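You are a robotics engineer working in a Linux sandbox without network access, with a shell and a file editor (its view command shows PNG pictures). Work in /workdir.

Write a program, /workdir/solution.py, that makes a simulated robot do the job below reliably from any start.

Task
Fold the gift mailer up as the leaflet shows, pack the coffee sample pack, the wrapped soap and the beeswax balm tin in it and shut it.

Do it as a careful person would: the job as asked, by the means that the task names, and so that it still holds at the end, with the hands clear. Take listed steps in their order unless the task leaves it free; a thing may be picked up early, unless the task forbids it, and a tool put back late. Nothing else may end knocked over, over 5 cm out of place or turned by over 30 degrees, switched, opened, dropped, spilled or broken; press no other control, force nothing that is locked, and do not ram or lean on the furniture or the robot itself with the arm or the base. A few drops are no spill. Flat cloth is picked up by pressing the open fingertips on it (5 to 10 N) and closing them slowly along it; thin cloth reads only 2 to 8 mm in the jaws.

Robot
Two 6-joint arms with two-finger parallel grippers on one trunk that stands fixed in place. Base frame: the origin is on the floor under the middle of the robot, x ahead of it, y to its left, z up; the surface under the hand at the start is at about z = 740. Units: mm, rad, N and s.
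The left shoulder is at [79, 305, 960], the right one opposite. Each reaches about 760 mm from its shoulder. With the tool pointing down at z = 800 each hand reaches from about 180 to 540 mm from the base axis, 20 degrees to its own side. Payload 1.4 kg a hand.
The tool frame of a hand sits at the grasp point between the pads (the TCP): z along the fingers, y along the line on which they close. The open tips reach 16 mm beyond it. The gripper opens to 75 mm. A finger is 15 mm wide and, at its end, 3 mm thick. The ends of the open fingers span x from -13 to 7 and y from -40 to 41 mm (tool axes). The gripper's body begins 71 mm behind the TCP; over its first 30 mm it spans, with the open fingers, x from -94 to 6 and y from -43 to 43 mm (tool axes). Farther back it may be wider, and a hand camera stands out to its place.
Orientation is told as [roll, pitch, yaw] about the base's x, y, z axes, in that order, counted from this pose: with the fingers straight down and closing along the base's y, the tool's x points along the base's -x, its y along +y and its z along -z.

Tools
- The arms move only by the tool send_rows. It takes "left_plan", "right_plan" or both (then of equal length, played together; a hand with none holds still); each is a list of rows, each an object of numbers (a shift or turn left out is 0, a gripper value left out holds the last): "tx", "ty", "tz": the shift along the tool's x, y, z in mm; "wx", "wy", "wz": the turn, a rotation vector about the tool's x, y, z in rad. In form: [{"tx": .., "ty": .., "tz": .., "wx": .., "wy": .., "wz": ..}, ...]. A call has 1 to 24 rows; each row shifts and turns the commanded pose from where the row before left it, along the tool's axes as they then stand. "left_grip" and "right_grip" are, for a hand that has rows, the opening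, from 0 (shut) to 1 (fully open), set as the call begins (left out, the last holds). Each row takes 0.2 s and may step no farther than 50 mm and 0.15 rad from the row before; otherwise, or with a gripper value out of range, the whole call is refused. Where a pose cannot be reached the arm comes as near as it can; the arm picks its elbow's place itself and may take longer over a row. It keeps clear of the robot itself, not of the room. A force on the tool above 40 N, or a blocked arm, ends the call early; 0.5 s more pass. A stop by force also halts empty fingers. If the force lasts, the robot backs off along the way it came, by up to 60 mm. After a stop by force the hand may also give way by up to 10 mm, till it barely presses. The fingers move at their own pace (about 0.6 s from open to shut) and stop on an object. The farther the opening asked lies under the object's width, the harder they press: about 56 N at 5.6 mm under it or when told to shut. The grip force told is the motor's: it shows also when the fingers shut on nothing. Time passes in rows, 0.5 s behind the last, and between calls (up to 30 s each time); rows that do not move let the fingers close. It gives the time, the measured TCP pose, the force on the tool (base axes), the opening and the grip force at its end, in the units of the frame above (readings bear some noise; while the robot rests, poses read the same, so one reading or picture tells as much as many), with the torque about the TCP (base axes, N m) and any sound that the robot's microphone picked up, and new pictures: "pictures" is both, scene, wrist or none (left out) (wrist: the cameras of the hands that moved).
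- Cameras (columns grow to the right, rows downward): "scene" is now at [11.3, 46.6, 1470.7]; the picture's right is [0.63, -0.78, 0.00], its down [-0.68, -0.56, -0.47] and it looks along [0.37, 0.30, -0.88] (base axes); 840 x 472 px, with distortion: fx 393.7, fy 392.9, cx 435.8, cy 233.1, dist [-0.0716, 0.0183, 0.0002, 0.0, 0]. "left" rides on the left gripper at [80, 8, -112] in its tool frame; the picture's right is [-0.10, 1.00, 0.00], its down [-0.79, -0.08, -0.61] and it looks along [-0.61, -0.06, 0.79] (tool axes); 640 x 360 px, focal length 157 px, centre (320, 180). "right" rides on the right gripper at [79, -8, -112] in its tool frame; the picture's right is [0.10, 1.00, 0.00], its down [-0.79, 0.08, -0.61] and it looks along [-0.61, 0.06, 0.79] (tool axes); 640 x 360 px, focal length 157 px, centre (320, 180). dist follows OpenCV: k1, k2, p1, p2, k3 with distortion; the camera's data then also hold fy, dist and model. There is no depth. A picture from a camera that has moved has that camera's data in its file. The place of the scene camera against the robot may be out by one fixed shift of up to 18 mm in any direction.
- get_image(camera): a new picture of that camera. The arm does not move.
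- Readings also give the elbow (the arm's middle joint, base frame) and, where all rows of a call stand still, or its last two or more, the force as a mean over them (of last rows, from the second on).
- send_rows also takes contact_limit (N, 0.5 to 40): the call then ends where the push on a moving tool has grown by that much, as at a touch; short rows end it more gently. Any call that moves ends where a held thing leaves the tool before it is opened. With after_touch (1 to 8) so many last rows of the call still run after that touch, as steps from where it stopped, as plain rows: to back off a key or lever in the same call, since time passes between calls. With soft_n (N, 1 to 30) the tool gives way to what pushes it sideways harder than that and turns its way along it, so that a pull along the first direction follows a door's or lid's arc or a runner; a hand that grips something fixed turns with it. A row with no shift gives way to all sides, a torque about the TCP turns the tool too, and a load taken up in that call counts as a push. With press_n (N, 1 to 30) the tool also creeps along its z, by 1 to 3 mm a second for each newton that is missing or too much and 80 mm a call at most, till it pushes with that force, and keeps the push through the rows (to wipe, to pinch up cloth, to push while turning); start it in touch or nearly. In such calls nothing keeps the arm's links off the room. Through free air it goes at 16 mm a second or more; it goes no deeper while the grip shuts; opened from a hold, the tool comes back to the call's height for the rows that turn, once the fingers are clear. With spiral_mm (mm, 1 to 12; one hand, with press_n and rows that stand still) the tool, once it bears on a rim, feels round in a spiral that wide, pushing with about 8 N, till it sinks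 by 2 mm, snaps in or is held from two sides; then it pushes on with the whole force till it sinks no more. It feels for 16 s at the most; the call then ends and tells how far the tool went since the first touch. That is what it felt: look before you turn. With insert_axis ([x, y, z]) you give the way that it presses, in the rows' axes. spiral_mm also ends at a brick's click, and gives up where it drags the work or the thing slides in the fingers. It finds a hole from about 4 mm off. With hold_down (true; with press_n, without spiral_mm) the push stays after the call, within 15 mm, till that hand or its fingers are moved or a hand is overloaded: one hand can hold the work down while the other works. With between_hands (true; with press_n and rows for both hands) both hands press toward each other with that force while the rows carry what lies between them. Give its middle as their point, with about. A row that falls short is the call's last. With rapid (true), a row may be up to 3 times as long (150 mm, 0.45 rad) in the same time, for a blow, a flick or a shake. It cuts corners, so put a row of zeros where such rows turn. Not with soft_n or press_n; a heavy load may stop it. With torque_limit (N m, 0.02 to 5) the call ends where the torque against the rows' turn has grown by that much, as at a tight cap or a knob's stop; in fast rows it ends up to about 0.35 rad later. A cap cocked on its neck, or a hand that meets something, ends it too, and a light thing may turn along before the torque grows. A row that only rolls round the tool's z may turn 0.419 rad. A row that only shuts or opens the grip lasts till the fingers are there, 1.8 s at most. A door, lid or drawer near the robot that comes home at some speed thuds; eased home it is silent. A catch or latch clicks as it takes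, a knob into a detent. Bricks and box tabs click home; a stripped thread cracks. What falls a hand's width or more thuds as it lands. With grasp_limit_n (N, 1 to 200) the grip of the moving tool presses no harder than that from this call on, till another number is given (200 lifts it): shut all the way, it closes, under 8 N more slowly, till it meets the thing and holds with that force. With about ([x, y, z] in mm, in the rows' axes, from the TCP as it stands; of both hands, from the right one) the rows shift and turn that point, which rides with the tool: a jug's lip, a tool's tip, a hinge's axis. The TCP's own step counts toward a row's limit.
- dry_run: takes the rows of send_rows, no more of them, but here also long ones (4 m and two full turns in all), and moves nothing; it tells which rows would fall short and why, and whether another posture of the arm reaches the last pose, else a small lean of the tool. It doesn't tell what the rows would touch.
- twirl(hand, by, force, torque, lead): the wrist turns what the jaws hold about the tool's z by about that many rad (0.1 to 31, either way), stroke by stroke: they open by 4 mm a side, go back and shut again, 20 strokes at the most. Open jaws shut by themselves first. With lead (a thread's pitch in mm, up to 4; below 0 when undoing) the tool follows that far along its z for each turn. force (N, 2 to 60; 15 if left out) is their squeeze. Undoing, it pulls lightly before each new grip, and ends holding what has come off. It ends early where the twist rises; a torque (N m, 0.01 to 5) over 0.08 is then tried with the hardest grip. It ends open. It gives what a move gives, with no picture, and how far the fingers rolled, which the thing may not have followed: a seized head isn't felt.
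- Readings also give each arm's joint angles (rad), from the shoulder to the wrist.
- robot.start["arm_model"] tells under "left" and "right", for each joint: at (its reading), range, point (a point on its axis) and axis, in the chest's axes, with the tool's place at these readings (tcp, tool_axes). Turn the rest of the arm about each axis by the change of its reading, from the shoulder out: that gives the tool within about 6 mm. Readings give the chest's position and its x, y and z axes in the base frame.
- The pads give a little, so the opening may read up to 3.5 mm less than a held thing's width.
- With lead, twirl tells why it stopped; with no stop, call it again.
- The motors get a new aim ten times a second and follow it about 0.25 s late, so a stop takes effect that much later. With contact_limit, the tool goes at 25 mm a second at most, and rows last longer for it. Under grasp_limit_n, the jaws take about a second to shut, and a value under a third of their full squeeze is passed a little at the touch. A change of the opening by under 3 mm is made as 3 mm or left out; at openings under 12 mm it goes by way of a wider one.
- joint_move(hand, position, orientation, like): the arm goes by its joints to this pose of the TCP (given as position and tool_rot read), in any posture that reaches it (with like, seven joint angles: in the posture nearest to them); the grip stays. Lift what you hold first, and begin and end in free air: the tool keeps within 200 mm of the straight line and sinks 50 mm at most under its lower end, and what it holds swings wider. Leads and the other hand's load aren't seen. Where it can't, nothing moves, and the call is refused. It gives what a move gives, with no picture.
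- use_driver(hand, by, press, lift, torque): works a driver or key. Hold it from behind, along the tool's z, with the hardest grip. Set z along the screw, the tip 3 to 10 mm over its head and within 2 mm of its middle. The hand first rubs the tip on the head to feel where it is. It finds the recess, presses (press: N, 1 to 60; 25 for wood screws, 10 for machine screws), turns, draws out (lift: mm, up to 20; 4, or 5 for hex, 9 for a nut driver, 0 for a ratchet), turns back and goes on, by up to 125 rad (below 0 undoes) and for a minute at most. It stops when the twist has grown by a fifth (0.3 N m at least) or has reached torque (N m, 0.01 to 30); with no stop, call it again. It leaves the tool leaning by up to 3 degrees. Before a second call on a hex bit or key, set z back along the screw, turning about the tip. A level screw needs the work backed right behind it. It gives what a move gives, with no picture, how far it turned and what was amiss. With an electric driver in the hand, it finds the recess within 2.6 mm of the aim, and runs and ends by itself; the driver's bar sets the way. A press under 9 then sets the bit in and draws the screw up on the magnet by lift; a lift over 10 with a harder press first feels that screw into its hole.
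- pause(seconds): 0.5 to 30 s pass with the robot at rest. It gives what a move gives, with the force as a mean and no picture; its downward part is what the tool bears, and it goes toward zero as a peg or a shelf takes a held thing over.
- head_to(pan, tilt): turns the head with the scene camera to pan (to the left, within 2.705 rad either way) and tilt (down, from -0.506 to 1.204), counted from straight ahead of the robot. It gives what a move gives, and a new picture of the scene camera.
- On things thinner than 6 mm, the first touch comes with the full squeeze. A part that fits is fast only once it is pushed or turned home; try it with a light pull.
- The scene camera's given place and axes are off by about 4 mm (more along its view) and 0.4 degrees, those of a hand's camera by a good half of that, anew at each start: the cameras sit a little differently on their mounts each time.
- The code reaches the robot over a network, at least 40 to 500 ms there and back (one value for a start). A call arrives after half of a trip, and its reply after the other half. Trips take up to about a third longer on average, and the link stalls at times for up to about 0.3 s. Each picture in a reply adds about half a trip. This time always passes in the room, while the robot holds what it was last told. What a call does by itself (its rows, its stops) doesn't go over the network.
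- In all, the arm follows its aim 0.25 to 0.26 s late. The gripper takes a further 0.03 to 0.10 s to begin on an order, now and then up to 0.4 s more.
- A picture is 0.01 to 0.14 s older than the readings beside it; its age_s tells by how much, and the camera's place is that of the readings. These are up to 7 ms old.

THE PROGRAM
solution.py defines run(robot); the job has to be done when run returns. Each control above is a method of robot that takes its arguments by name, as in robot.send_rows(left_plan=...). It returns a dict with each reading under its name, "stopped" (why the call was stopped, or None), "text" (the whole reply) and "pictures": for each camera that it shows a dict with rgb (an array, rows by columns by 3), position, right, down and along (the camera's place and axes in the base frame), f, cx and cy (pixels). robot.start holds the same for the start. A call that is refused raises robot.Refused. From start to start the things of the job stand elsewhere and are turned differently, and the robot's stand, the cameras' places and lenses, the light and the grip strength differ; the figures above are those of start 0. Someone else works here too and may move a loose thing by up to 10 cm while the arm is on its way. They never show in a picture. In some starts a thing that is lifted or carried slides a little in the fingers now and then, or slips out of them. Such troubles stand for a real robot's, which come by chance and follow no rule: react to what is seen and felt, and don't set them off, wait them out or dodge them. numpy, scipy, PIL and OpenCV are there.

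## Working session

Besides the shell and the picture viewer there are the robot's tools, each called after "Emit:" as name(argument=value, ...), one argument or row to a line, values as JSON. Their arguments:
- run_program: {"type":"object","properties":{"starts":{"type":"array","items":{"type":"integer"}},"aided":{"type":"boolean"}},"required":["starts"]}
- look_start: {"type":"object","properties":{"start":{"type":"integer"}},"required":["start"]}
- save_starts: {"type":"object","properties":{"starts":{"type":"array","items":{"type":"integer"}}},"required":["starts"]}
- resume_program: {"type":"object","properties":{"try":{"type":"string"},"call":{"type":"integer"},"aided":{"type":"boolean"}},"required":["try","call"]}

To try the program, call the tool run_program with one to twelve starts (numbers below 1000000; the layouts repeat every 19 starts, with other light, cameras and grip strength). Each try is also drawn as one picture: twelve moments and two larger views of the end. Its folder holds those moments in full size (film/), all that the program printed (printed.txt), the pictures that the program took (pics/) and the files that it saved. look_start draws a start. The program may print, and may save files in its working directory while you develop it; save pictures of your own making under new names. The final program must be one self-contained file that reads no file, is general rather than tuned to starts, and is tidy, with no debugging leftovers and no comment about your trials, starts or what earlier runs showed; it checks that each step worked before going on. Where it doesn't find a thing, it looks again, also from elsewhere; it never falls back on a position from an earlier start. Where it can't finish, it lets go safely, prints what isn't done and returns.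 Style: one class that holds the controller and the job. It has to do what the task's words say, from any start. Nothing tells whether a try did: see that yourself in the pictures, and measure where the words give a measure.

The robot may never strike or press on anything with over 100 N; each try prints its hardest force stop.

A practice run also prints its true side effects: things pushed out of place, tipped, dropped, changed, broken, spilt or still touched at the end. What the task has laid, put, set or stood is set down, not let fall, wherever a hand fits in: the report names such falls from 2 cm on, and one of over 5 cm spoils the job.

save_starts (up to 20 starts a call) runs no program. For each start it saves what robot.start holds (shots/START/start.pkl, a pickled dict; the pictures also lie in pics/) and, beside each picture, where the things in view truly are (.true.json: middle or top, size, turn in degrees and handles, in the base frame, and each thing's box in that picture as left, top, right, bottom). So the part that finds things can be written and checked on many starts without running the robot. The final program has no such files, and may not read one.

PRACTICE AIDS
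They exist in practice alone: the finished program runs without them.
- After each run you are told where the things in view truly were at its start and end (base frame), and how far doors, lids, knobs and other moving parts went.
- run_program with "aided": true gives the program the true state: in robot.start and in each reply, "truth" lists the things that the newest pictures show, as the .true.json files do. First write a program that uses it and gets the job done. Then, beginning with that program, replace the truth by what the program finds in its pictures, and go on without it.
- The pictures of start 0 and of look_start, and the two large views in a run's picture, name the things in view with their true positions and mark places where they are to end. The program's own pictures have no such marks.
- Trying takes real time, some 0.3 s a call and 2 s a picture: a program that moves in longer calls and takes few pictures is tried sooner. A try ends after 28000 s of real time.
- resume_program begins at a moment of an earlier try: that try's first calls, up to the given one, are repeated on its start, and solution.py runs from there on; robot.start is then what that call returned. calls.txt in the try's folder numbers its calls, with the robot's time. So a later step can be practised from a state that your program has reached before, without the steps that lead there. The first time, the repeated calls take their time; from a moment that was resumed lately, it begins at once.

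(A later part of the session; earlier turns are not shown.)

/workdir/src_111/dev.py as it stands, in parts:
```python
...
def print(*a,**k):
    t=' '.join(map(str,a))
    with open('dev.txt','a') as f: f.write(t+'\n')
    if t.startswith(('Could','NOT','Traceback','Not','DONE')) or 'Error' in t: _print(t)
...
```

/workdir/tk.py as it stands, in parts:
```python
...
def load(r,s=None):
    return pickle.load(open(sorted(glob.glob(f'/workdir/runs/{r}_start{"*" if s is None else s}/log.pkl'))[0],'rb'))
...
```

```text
truly, at the start (base frame, mm): gift mailer middle [392.0, 343.0, 741.0], turned -86.0 degrees; coffee sample pack middle [495.0, -70.0, 756.0], turned 128.0 degrees; gift mailer inside top [396.0, 343.0, 743.0], turned -86.0 degrees; wrapped soap middle [563.0, -17.0, 756.0], turned 128.0 degrees; beeswax balm tin middle [621.0, 28.0, 756.0], turned 128.0 degrees; gift mailer front wall middle [317.0, 338.0, 741.0], turned to 0.0 degrees (shut 90.0, open 0.0); gift mailer right front ear middle [325.0, 232.0, 741.0], turned to -0.0 degrees (shut 90.0, open 0.0); gift mailer right outer wall middle [399.0, 228.0, 741.0], turned to -0.0 degrees (shut 90.0, open 0.0); gift mailer right wall top middle [401.0, 198.0, 741.0], turned to -0.0 degrees (shut 90.0, open 0.0); gift mailer right inner wall middle [403.0, 169.0, 741.0], turned to 0.0 degrees (shut 90.0, open 0.0); gift mailer right back ear middle [472.0, 242.0, 741.0], turned to 0.0 degrees (shut 90.0, open 0.0); gift mailer back wall middle [467.0, 347.0, 741.0], turned to -0.0 degrees (shut 90.0, open 0.0); gift mailer left front ear middle [311.0, 444.0, 741.0], turned to -0.0 degrees (shut 90.0, open 0.0); gift mailer left outer wall middle [385.0, 457.0, 741.0], turned to -0.0 degrees (shut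 90.0, open 0.0); gift mailer left wall top middle [383.0, 487.0, 741.0], turned to -0.0 degrees (shut 90.0, open 0.0); gift mailer left back ear middle [459.0, 453.0, 741.0], turned to 0.0 degrees (shut 90.0, open 0.0)
truly, at the end (base frame, mm): gift mailer right wall top middle [429.0, 11.0, 795.0], turned to 82.3 degrees (shut 90.0, open 0.0); gift mailer right lid wing middle [428.0, 19.0, 773.0], turned to 89.9 degrees (shut 90.0, open 0.0); gift mailer right outer wall middle [429.0, 8.0, 768.0], turned to 89.5 degrees (shut 90.0, open 0.0); gift mailer right inner wall middle [428.0, 15.0, 770.0], turned to 96.8 degrees (shut 90.0, open 0.0); gift mailer lid middle [417.0, 96.0, 792.0], turned to 91.4 degrees (shut 90.0, open 0.0); gift mailer front wall middle [368.0, 88.0, 768.0], turned to 89.1 degrees (shut 90.0, open 0.0); goods board middle [554.0, -24.0, 744.0], turned 128.0 degrees; gift mailer left wall top middle [404.0, 180.0, 795.0], turned to 81.6 degrees (shut 90.0, open 0.0); gift mailer left inner wall middle [405.0, 176.0, 770.0], turned to 97.6 degrees (shut 90.0, open 0.0); gift mailer left outer wall middle [404.0, 183.0, 768.0], turned to 89.5 degrees (shut 90.0, open 0.0); yellow t-shirt middle [637.0, -285.0, 773.0], its own corners (two of the hem, then the upper outer ends) [[640.0, -351.0, 741.0], [642.0, -295.0, 741.0], [735.0, -257.0, 741.0], [559.0, -343.0, 746.0]], the middle of its top edge [643.0, -203.0, 742.0], 20% lying open
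truly, parts that move: gift mailer front wall turns from 90 (shut) to 0 (open) degrees: 0 at the start, 0 to 142.3 on the way, 89.1 at the end; gift mailer right front ear turns from 90 (shut) to 0 (open) degrees: -0 at the start, -12.3 to 151.6 on the way, 89.4 at the end; gift mailer right outer wall turns from 90 (shut) to 0 (open) degrees: -0 at the start, -0 to 90.5 on the way, 89.5 at the end; gift mailer right wall top turns from 90 (shut) to 0 (open) degrees: -0 at the start, -0.1 to 98.8 on the way, 82.3 at the end; gift mailer right inner wall turns from 90 (shut) to 0 (open) degrees: 0 at the start, -0.2 to 108.3 on the way, 96.8 at the end; gift mailer right back ear turns from 90 (shut) to 0 (open) degrees: 0 at the start, -2.8 to 144.3 on the way, 89.4 at the end; gift mailer back wall turns from 90 (shut) to 0 (open) degrees: -0 at the start, -0 to 136.5 on the way, 91.4 at the end; gift mailer left front ear turns from 90 (shut) to 0 (open) degrees: -0 at the start, -12.3 to 150.8 on the way, 89.4 at the end
The mailer is folded, packed and shut.

start 227: the program ran to its end; ended at 1276 s after 767 calls; force stops 0; side effects: none; picture: runs/120_start227/film.png
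truly, at the start (base frame, mm): gift mailer middle [274.0, 232.0, 741.0], turned -5.0 degrees; coffee sample pack middle [279.0, -133.0, 756.0], turned 152.0 degrees; gift mailer inside top [275.0, 236.0, 743.0], turned -5.0 degrees; wrapped soap middle [319.0, -56.0, 756.0], turned 152.0 degrees; beeswax balm tin middle [353.0, 9.0, 756.0], turned 152.0 degrees; goods board middle [314.0, -66.0, 744.0], turned 152.0 degrees; gift mailer back wall middle [281.0, 307.0, 741.0], turned to -0.0 degrees (shut 90.0, open 0.0); gift mailer right outer wall middle [389.0, 222.0, 741.0], turned to -0.0 degrees (shut 90.0, open 0.0); gift mailer right back ear middle [386.0, 297.0, 741.0], turned to 0.0 degrees (shut 90.0, open 0.0); gift mailer front wall middle [268.0, 157.0, 741.0], turned to 0.0 degrees (shut 90.0, open 0.0); gift mailer right wall top middle [419.0, 220.0, 741.0], turned to -0.0 degrees (shut 90.0, open 0.0); gift mailer right front ear middle [374.0, 149.0, 741.0], turned to -0.0 degrees (shut 90.0, open 0.0); gift mailer lid middle [287.0, 381.0, 741.0], turned to -0.0 degrees (shut 90.0, open 0.0); gift mailer left back ear middle [175.0, 314.0, 741.0], turned to 0.0 degrees (shut 90.0, open 0.0); gift mailer right lid wing middle [382.0, 373.0, 741.0], turned to 0.0 degrees (shut 90.0, open 0.0); gift mailer left outer wall middle [160.0, 241.0, 741.0], turned to -0.0 degrees (shut 90.0, open 0.0)
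truly, at the end (base frame, mm): goods board middle [324.0, -65.0, 744.0], turned 151.0 degrees; gift mailer left wall top middle [397.0, 289.0, 794.0], turned to 94.9 degrees (shut 90.0, open 0.0); gift mailer left outer wall middle [397.0, 292.0, 768.0], turned to 89.5 degrees (shut 90.0, open 0.0); gift mailer left lid wing middle [399.0, 280.0, 774.0], turned to 92.7 degrees (shut 90.0, open 0.0); gift mailer left inner wall middle [398.0, 285.0, 768.0], turned to 84.3 degrees (shut 90.0, open 0.0); gift mailer right wall top middle [412.0, 119.0, 795.0], turned to 82.6 degrees (shut 90.0, open 0.0); gift mailer right outer wall middle [412.0, 116.0, 768.0], turned to 89.5 degrees (shut 90.0, open 0.0); gift mailer right inner wall middle [412.0, 123.0, 770.0], turned to 96.6 degrees (shut 90.0, open 0.0); gift mailer right lid wing middle [412.0, 128.0, 774.0], turned to 91.3 degrees (shut 90.0, open 0.0); gift mailer lid middle [405.0, 204.0, 793.0], turned to 91.2 degrees (shut 90.0, open 0.0); gift mailer front wall middle [355.0, 200.0, 768.0], turned to 89.3 degrees (shut 90.0, open 0.0); gift mailer back wall middle [453.0, 208.0, 768.0], turned to 91.2 degrees (shut 90.0, open 0.0); yellow t-shirt middle [487.0, -335.0, 773.0], its own corners (two of the hem, then the upper outer ends) [[490.0, -401.0, 741.0], [492.0, -345.0, 741.0], [585.0, -307.0, 741.0], [409.0, -393.0, 746.0]], the middle of its top edge [493.0, -253.0, 742.0], 20% lying open; checked napkin middle [477.0, 721.0, 765.0], its own corners [[446.0, 724.0, 741.0], [506.0, 648.0, 745.0], [552.0, 724.0, 779.0], [388.0, 753.0, 742.0]], 20% lying open; mailer leaflet middle [682.0, 235.0, 873.0], turned -110.0 degrees
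truly, parts that move: gift mailer back wall turns from 90 (shut) to 0 (open) degrees: -0 at the start, -0 to 136.7 on the way, 91.2 at the end; gift mailer right outer wall turns from 90 (shut) to 0 (open) degrees: -0 at the start, -0 to 90.5 on the way, 89.5 at the end; gift mailer right back ear turns from 90 (shut) to 0 (open) degrees: 0 at the start, -3 to 137.1 on the way, 89.4 at the end; gift mailer front wall turns from 90 (shut) to 0 (open) degrees: 0 at the start, 0 to 141.7 on the way, 89.3 at the end; gift mailer right wall top turns from 90 (shut) to 0 (open) degrees: -0 at the start, -0 to 99.1 on the way, 82.6 at the end; gift mailer right front ear turns from 90 (shut) to 0 (open) degrees: -0 at the start, -11 to 152.2 on the way, 89.4 at the end; gift mailer lid turns from 90 (shut) to 0 (open) degrees: -0 at the start, -1.5 to 91.5 on the way, 91.2 at the end; gift mailer left back ear turns from 90 (shut) to 0 (open) degrees: 0 at the start, -3 to 139.7 on the way, 89.4 at the end
The mailer is folded, packed and shut.
```

```bash
cd /workdir; cp solution.py solution_120.py; rm -rf src_120; cp -r src src_120; ls runs/120_start209 runs/120_start209/film; for s in 209 210 211 212 213 214 215 218 220 227; do echo $s; cat runs/120_start$s/printed.txt; done; grep -n -i "stop" runs/120_start220/calls.txt | head
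```

```text
runs/120_start209:
calls.txt
film
film.png
pics
printed.txt
solution.py

runs/120_start209/film:
00_0s.png
01_88s.png
02_175s.png
03_361s.png
04_512s.png
05_689s.png
06_822s.png
07_875s.png
08_987s.png
09_1112s.png
10_1192s.png
11_1240s.png
209
The mailer is folded, packed and shut.
210
The mailer is folded, packed and shut.
211
Could not prise up the front wall this time: the edge of the front wall is not in the fingers.
The mailer is folded, packed and shut.
212
The mailer is folded, packed and shut.
213
The mailer is folded, packed and shut.
214
The mailer is folded, packed and shut.
215
The mailer is folded, packed and shut.
218
The mailer is folded, packed and shut.
220
The mailer is folded, packed and shut.
227
The mailer is folded, packed and shut.
```

View /workdir/runs/120_start220/film.png

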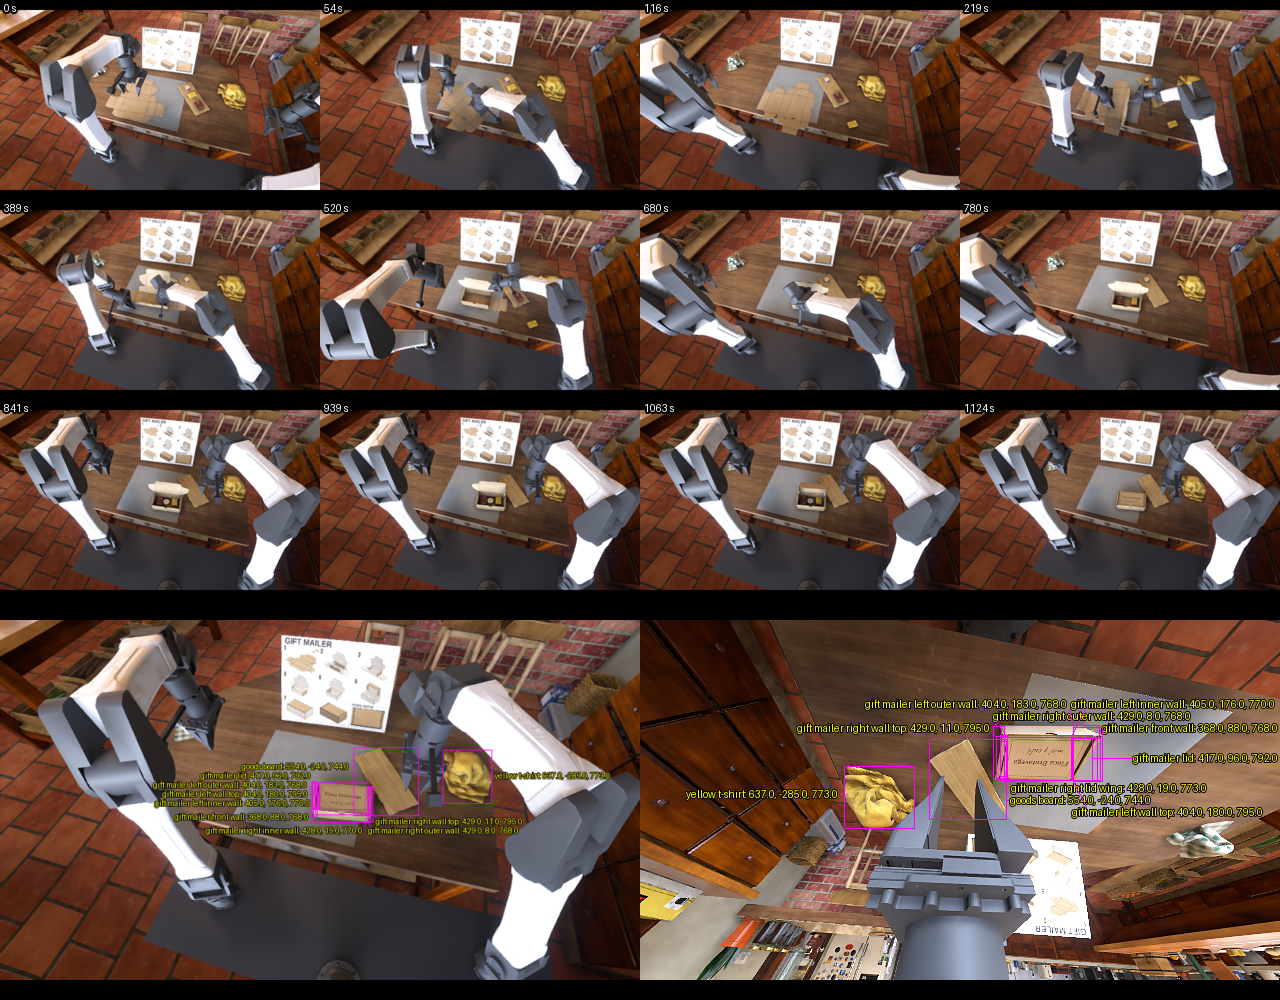

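```bash
cd /workdir && ls runs/120_start220/pics | tail -40 | tr '\n' ' '; echo; python - <<'E'
from PIL import Image
import glob
for s in (209,220):
    print([ (f.split('/')[-1], Image.open(f).size) for f in sorted(glob.glob(f'runs/120_start{s}/film/*'))][-4:])
E
head -3 runs/120_start220/calls.txt | cut -c1-250; wc -l runs/120_start220/calls.txt; cat runs/120_start220/pics/$(ls runs/120_start220/pics | grep scene.json | tail -1)
```

```text
631_left.json 631_left.png 642_scene.json 642_scene.png 644_left.json 644_left.png 653_right.json 653_right.png 677_scene.json 677_scene.png 678_left.json 678_left.png 679_right.json 679_right.png 681_right.json 681_right.png 688_left.json 688_left.png 713_scene.json 713_scene.png 714_left.json 714_left.png 715_right.json 715_right.png 718_left.json 718_left.png 729_scene.json 729_scene.png 731_left.json 731_left.png 737_right.json 737_right.png 773_right.json 773_right.png 776_scene.json 776_scene.png 777_left.json 777_left.png 778_right.json 778_right.png 
[('08_987s.png', (640, 400)), ('09_1112s.png', (640, 400)), ('10_1192s.png', (640, 400)), ('11_1240s.png', (640, 400))]
[('08_841s.png', (640, 400)), ('09_939s.png', (640, 400)), ('10_1063s.png', (640, 400)), ('11_1124s.png', (640, 400))]
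1 2.3 s send_rows
2 3.4 s head_to
3 3.5 s get_image
736 runs/120_start220/calls.txt
{"position": [27.6, 18.7, 1472.6], "right": [0.2464, -0.9692, 0.0], "down": [-0.8412, -0.2139, -0.4966], "along": [0.4813, 0.1224, -0.868], "f": 331.4, "cx": 435.8, "cy": 233.1, "fy": 330.7, "dist": [-0.0716, 0.0183, 0.0002, 0.0, 0], "model": "radial", "age_s": 0.025}
```

```bash
cd /workdir && cat > endm.py <<'E'
import sys, glob, json, numpy as np
from PIL import Image, ImageDraw
run = sys.argv[1]
starts = sys.argv[2:]
tiles = []
for s in starts:
    files = sorted(glob.glob(f'runs/{run}_start{s}/pics/*_scene.png'), key=lambda f: int(f.split('/')[-1].split('_')[0]))
    row = []
    for f in (files[-4], files[-1]):
        c = json.load(open(f[:-3] + 'json'))
        y = {'209': 233, '227': 204}.get(s, 92)
        d = np.array([405, y - 30, 780]) - c['position']
        z = d @ c['along']
        u, v = c['cx'] + c['f'] * (d @ c['right']) / z, c['cy'] + c['f'] * (d @ c['down']) / z
        im = Image.open(f).convert('RGB').crop((int(u - 90), int(v - 65), int(u + 90), int(v + 55))).resize((360, 240), Image.LANCZOS)
        ImageDraw.Draw(im).text((3, 3), s + ' ' + f.split('/')[-1], fill='yellow')
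        row.append(im)
    tiles += row
W = 4
out = Image.new('RGB', (360 * W, 240 * ((len(tiles) + W - 1) // W)))
for i, t in enumerate(tiles):
    out.paste(t, (360 * (i % W), 240 * (i // W)))
out.save('v/ends.png')
E
python endm.py 120 209 210 211 212 213 214 215 218 220 227
```

```text
(no output)
```

View /workdir/v/ends.png

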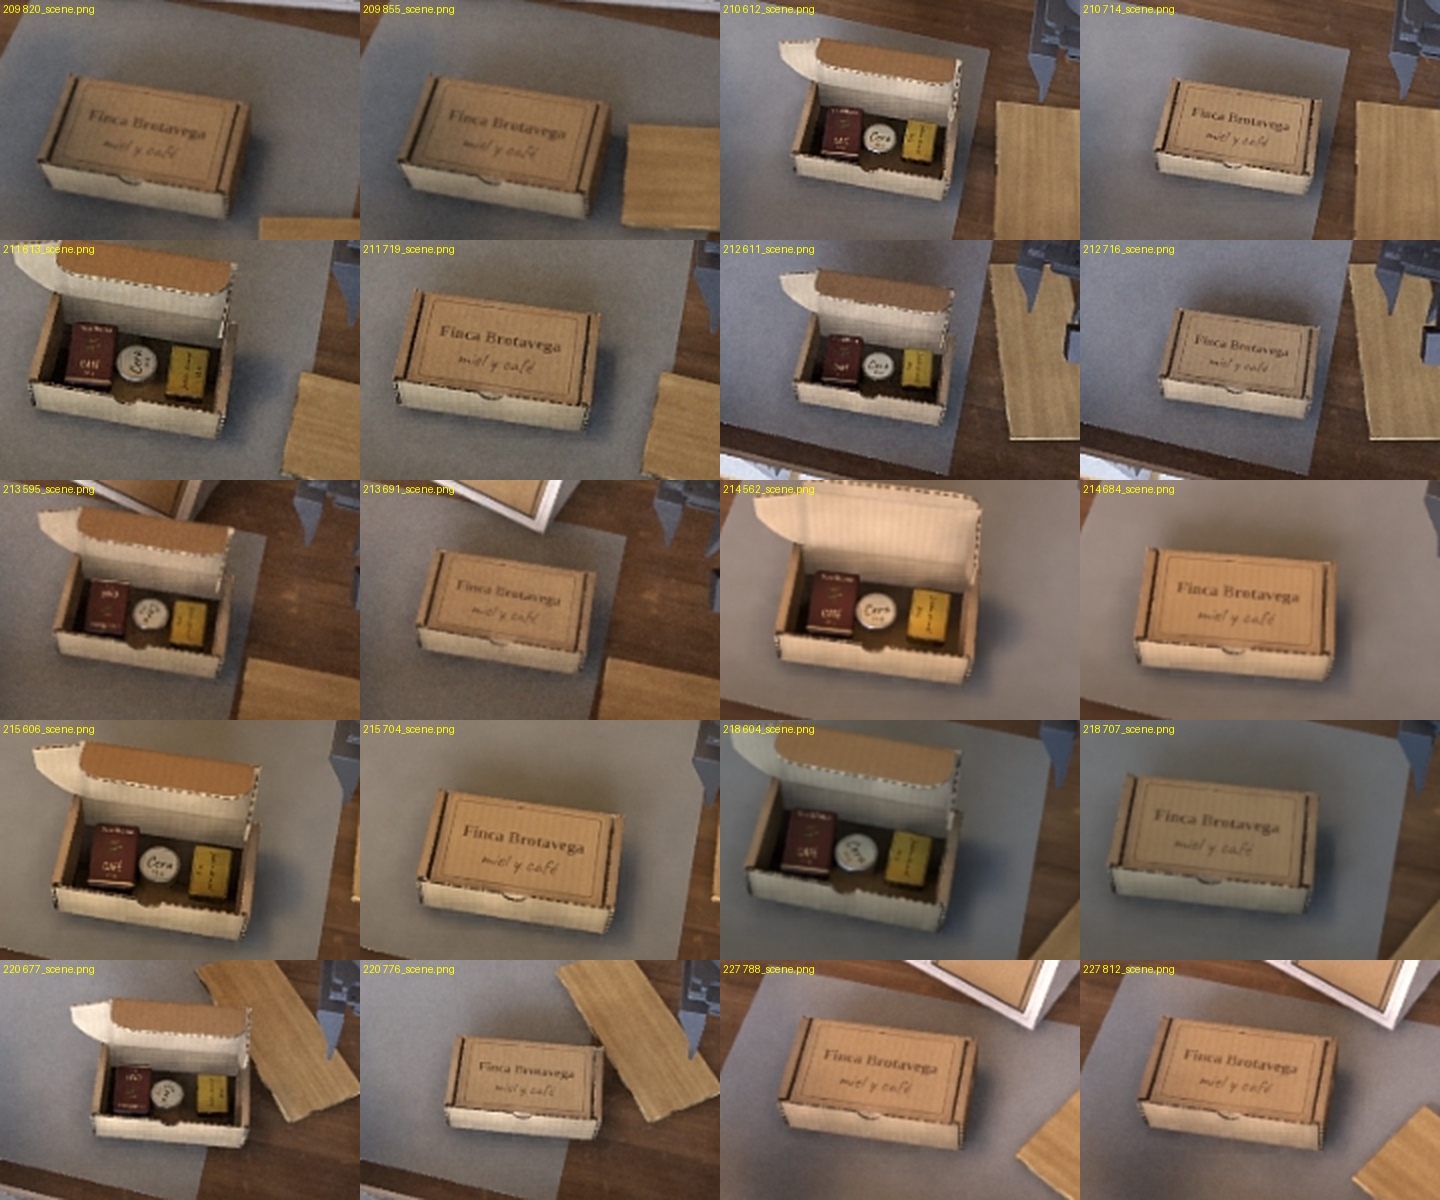

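```bash
cd /workdir && sed -i 's/for f in (files\[-4\], files\[-1\]):/for f in (files[-4 - 5 * (int(s) % 19 in (0, 18))], files[-1]):/; s/y = {.209.: 233, .227.: 204}.get(s, 92)/y = {0: 233, 18: 204}.get(int(s) % 19, 92)/' endm.py && python endm.py 120 209 227
```

```text
(no output)
```

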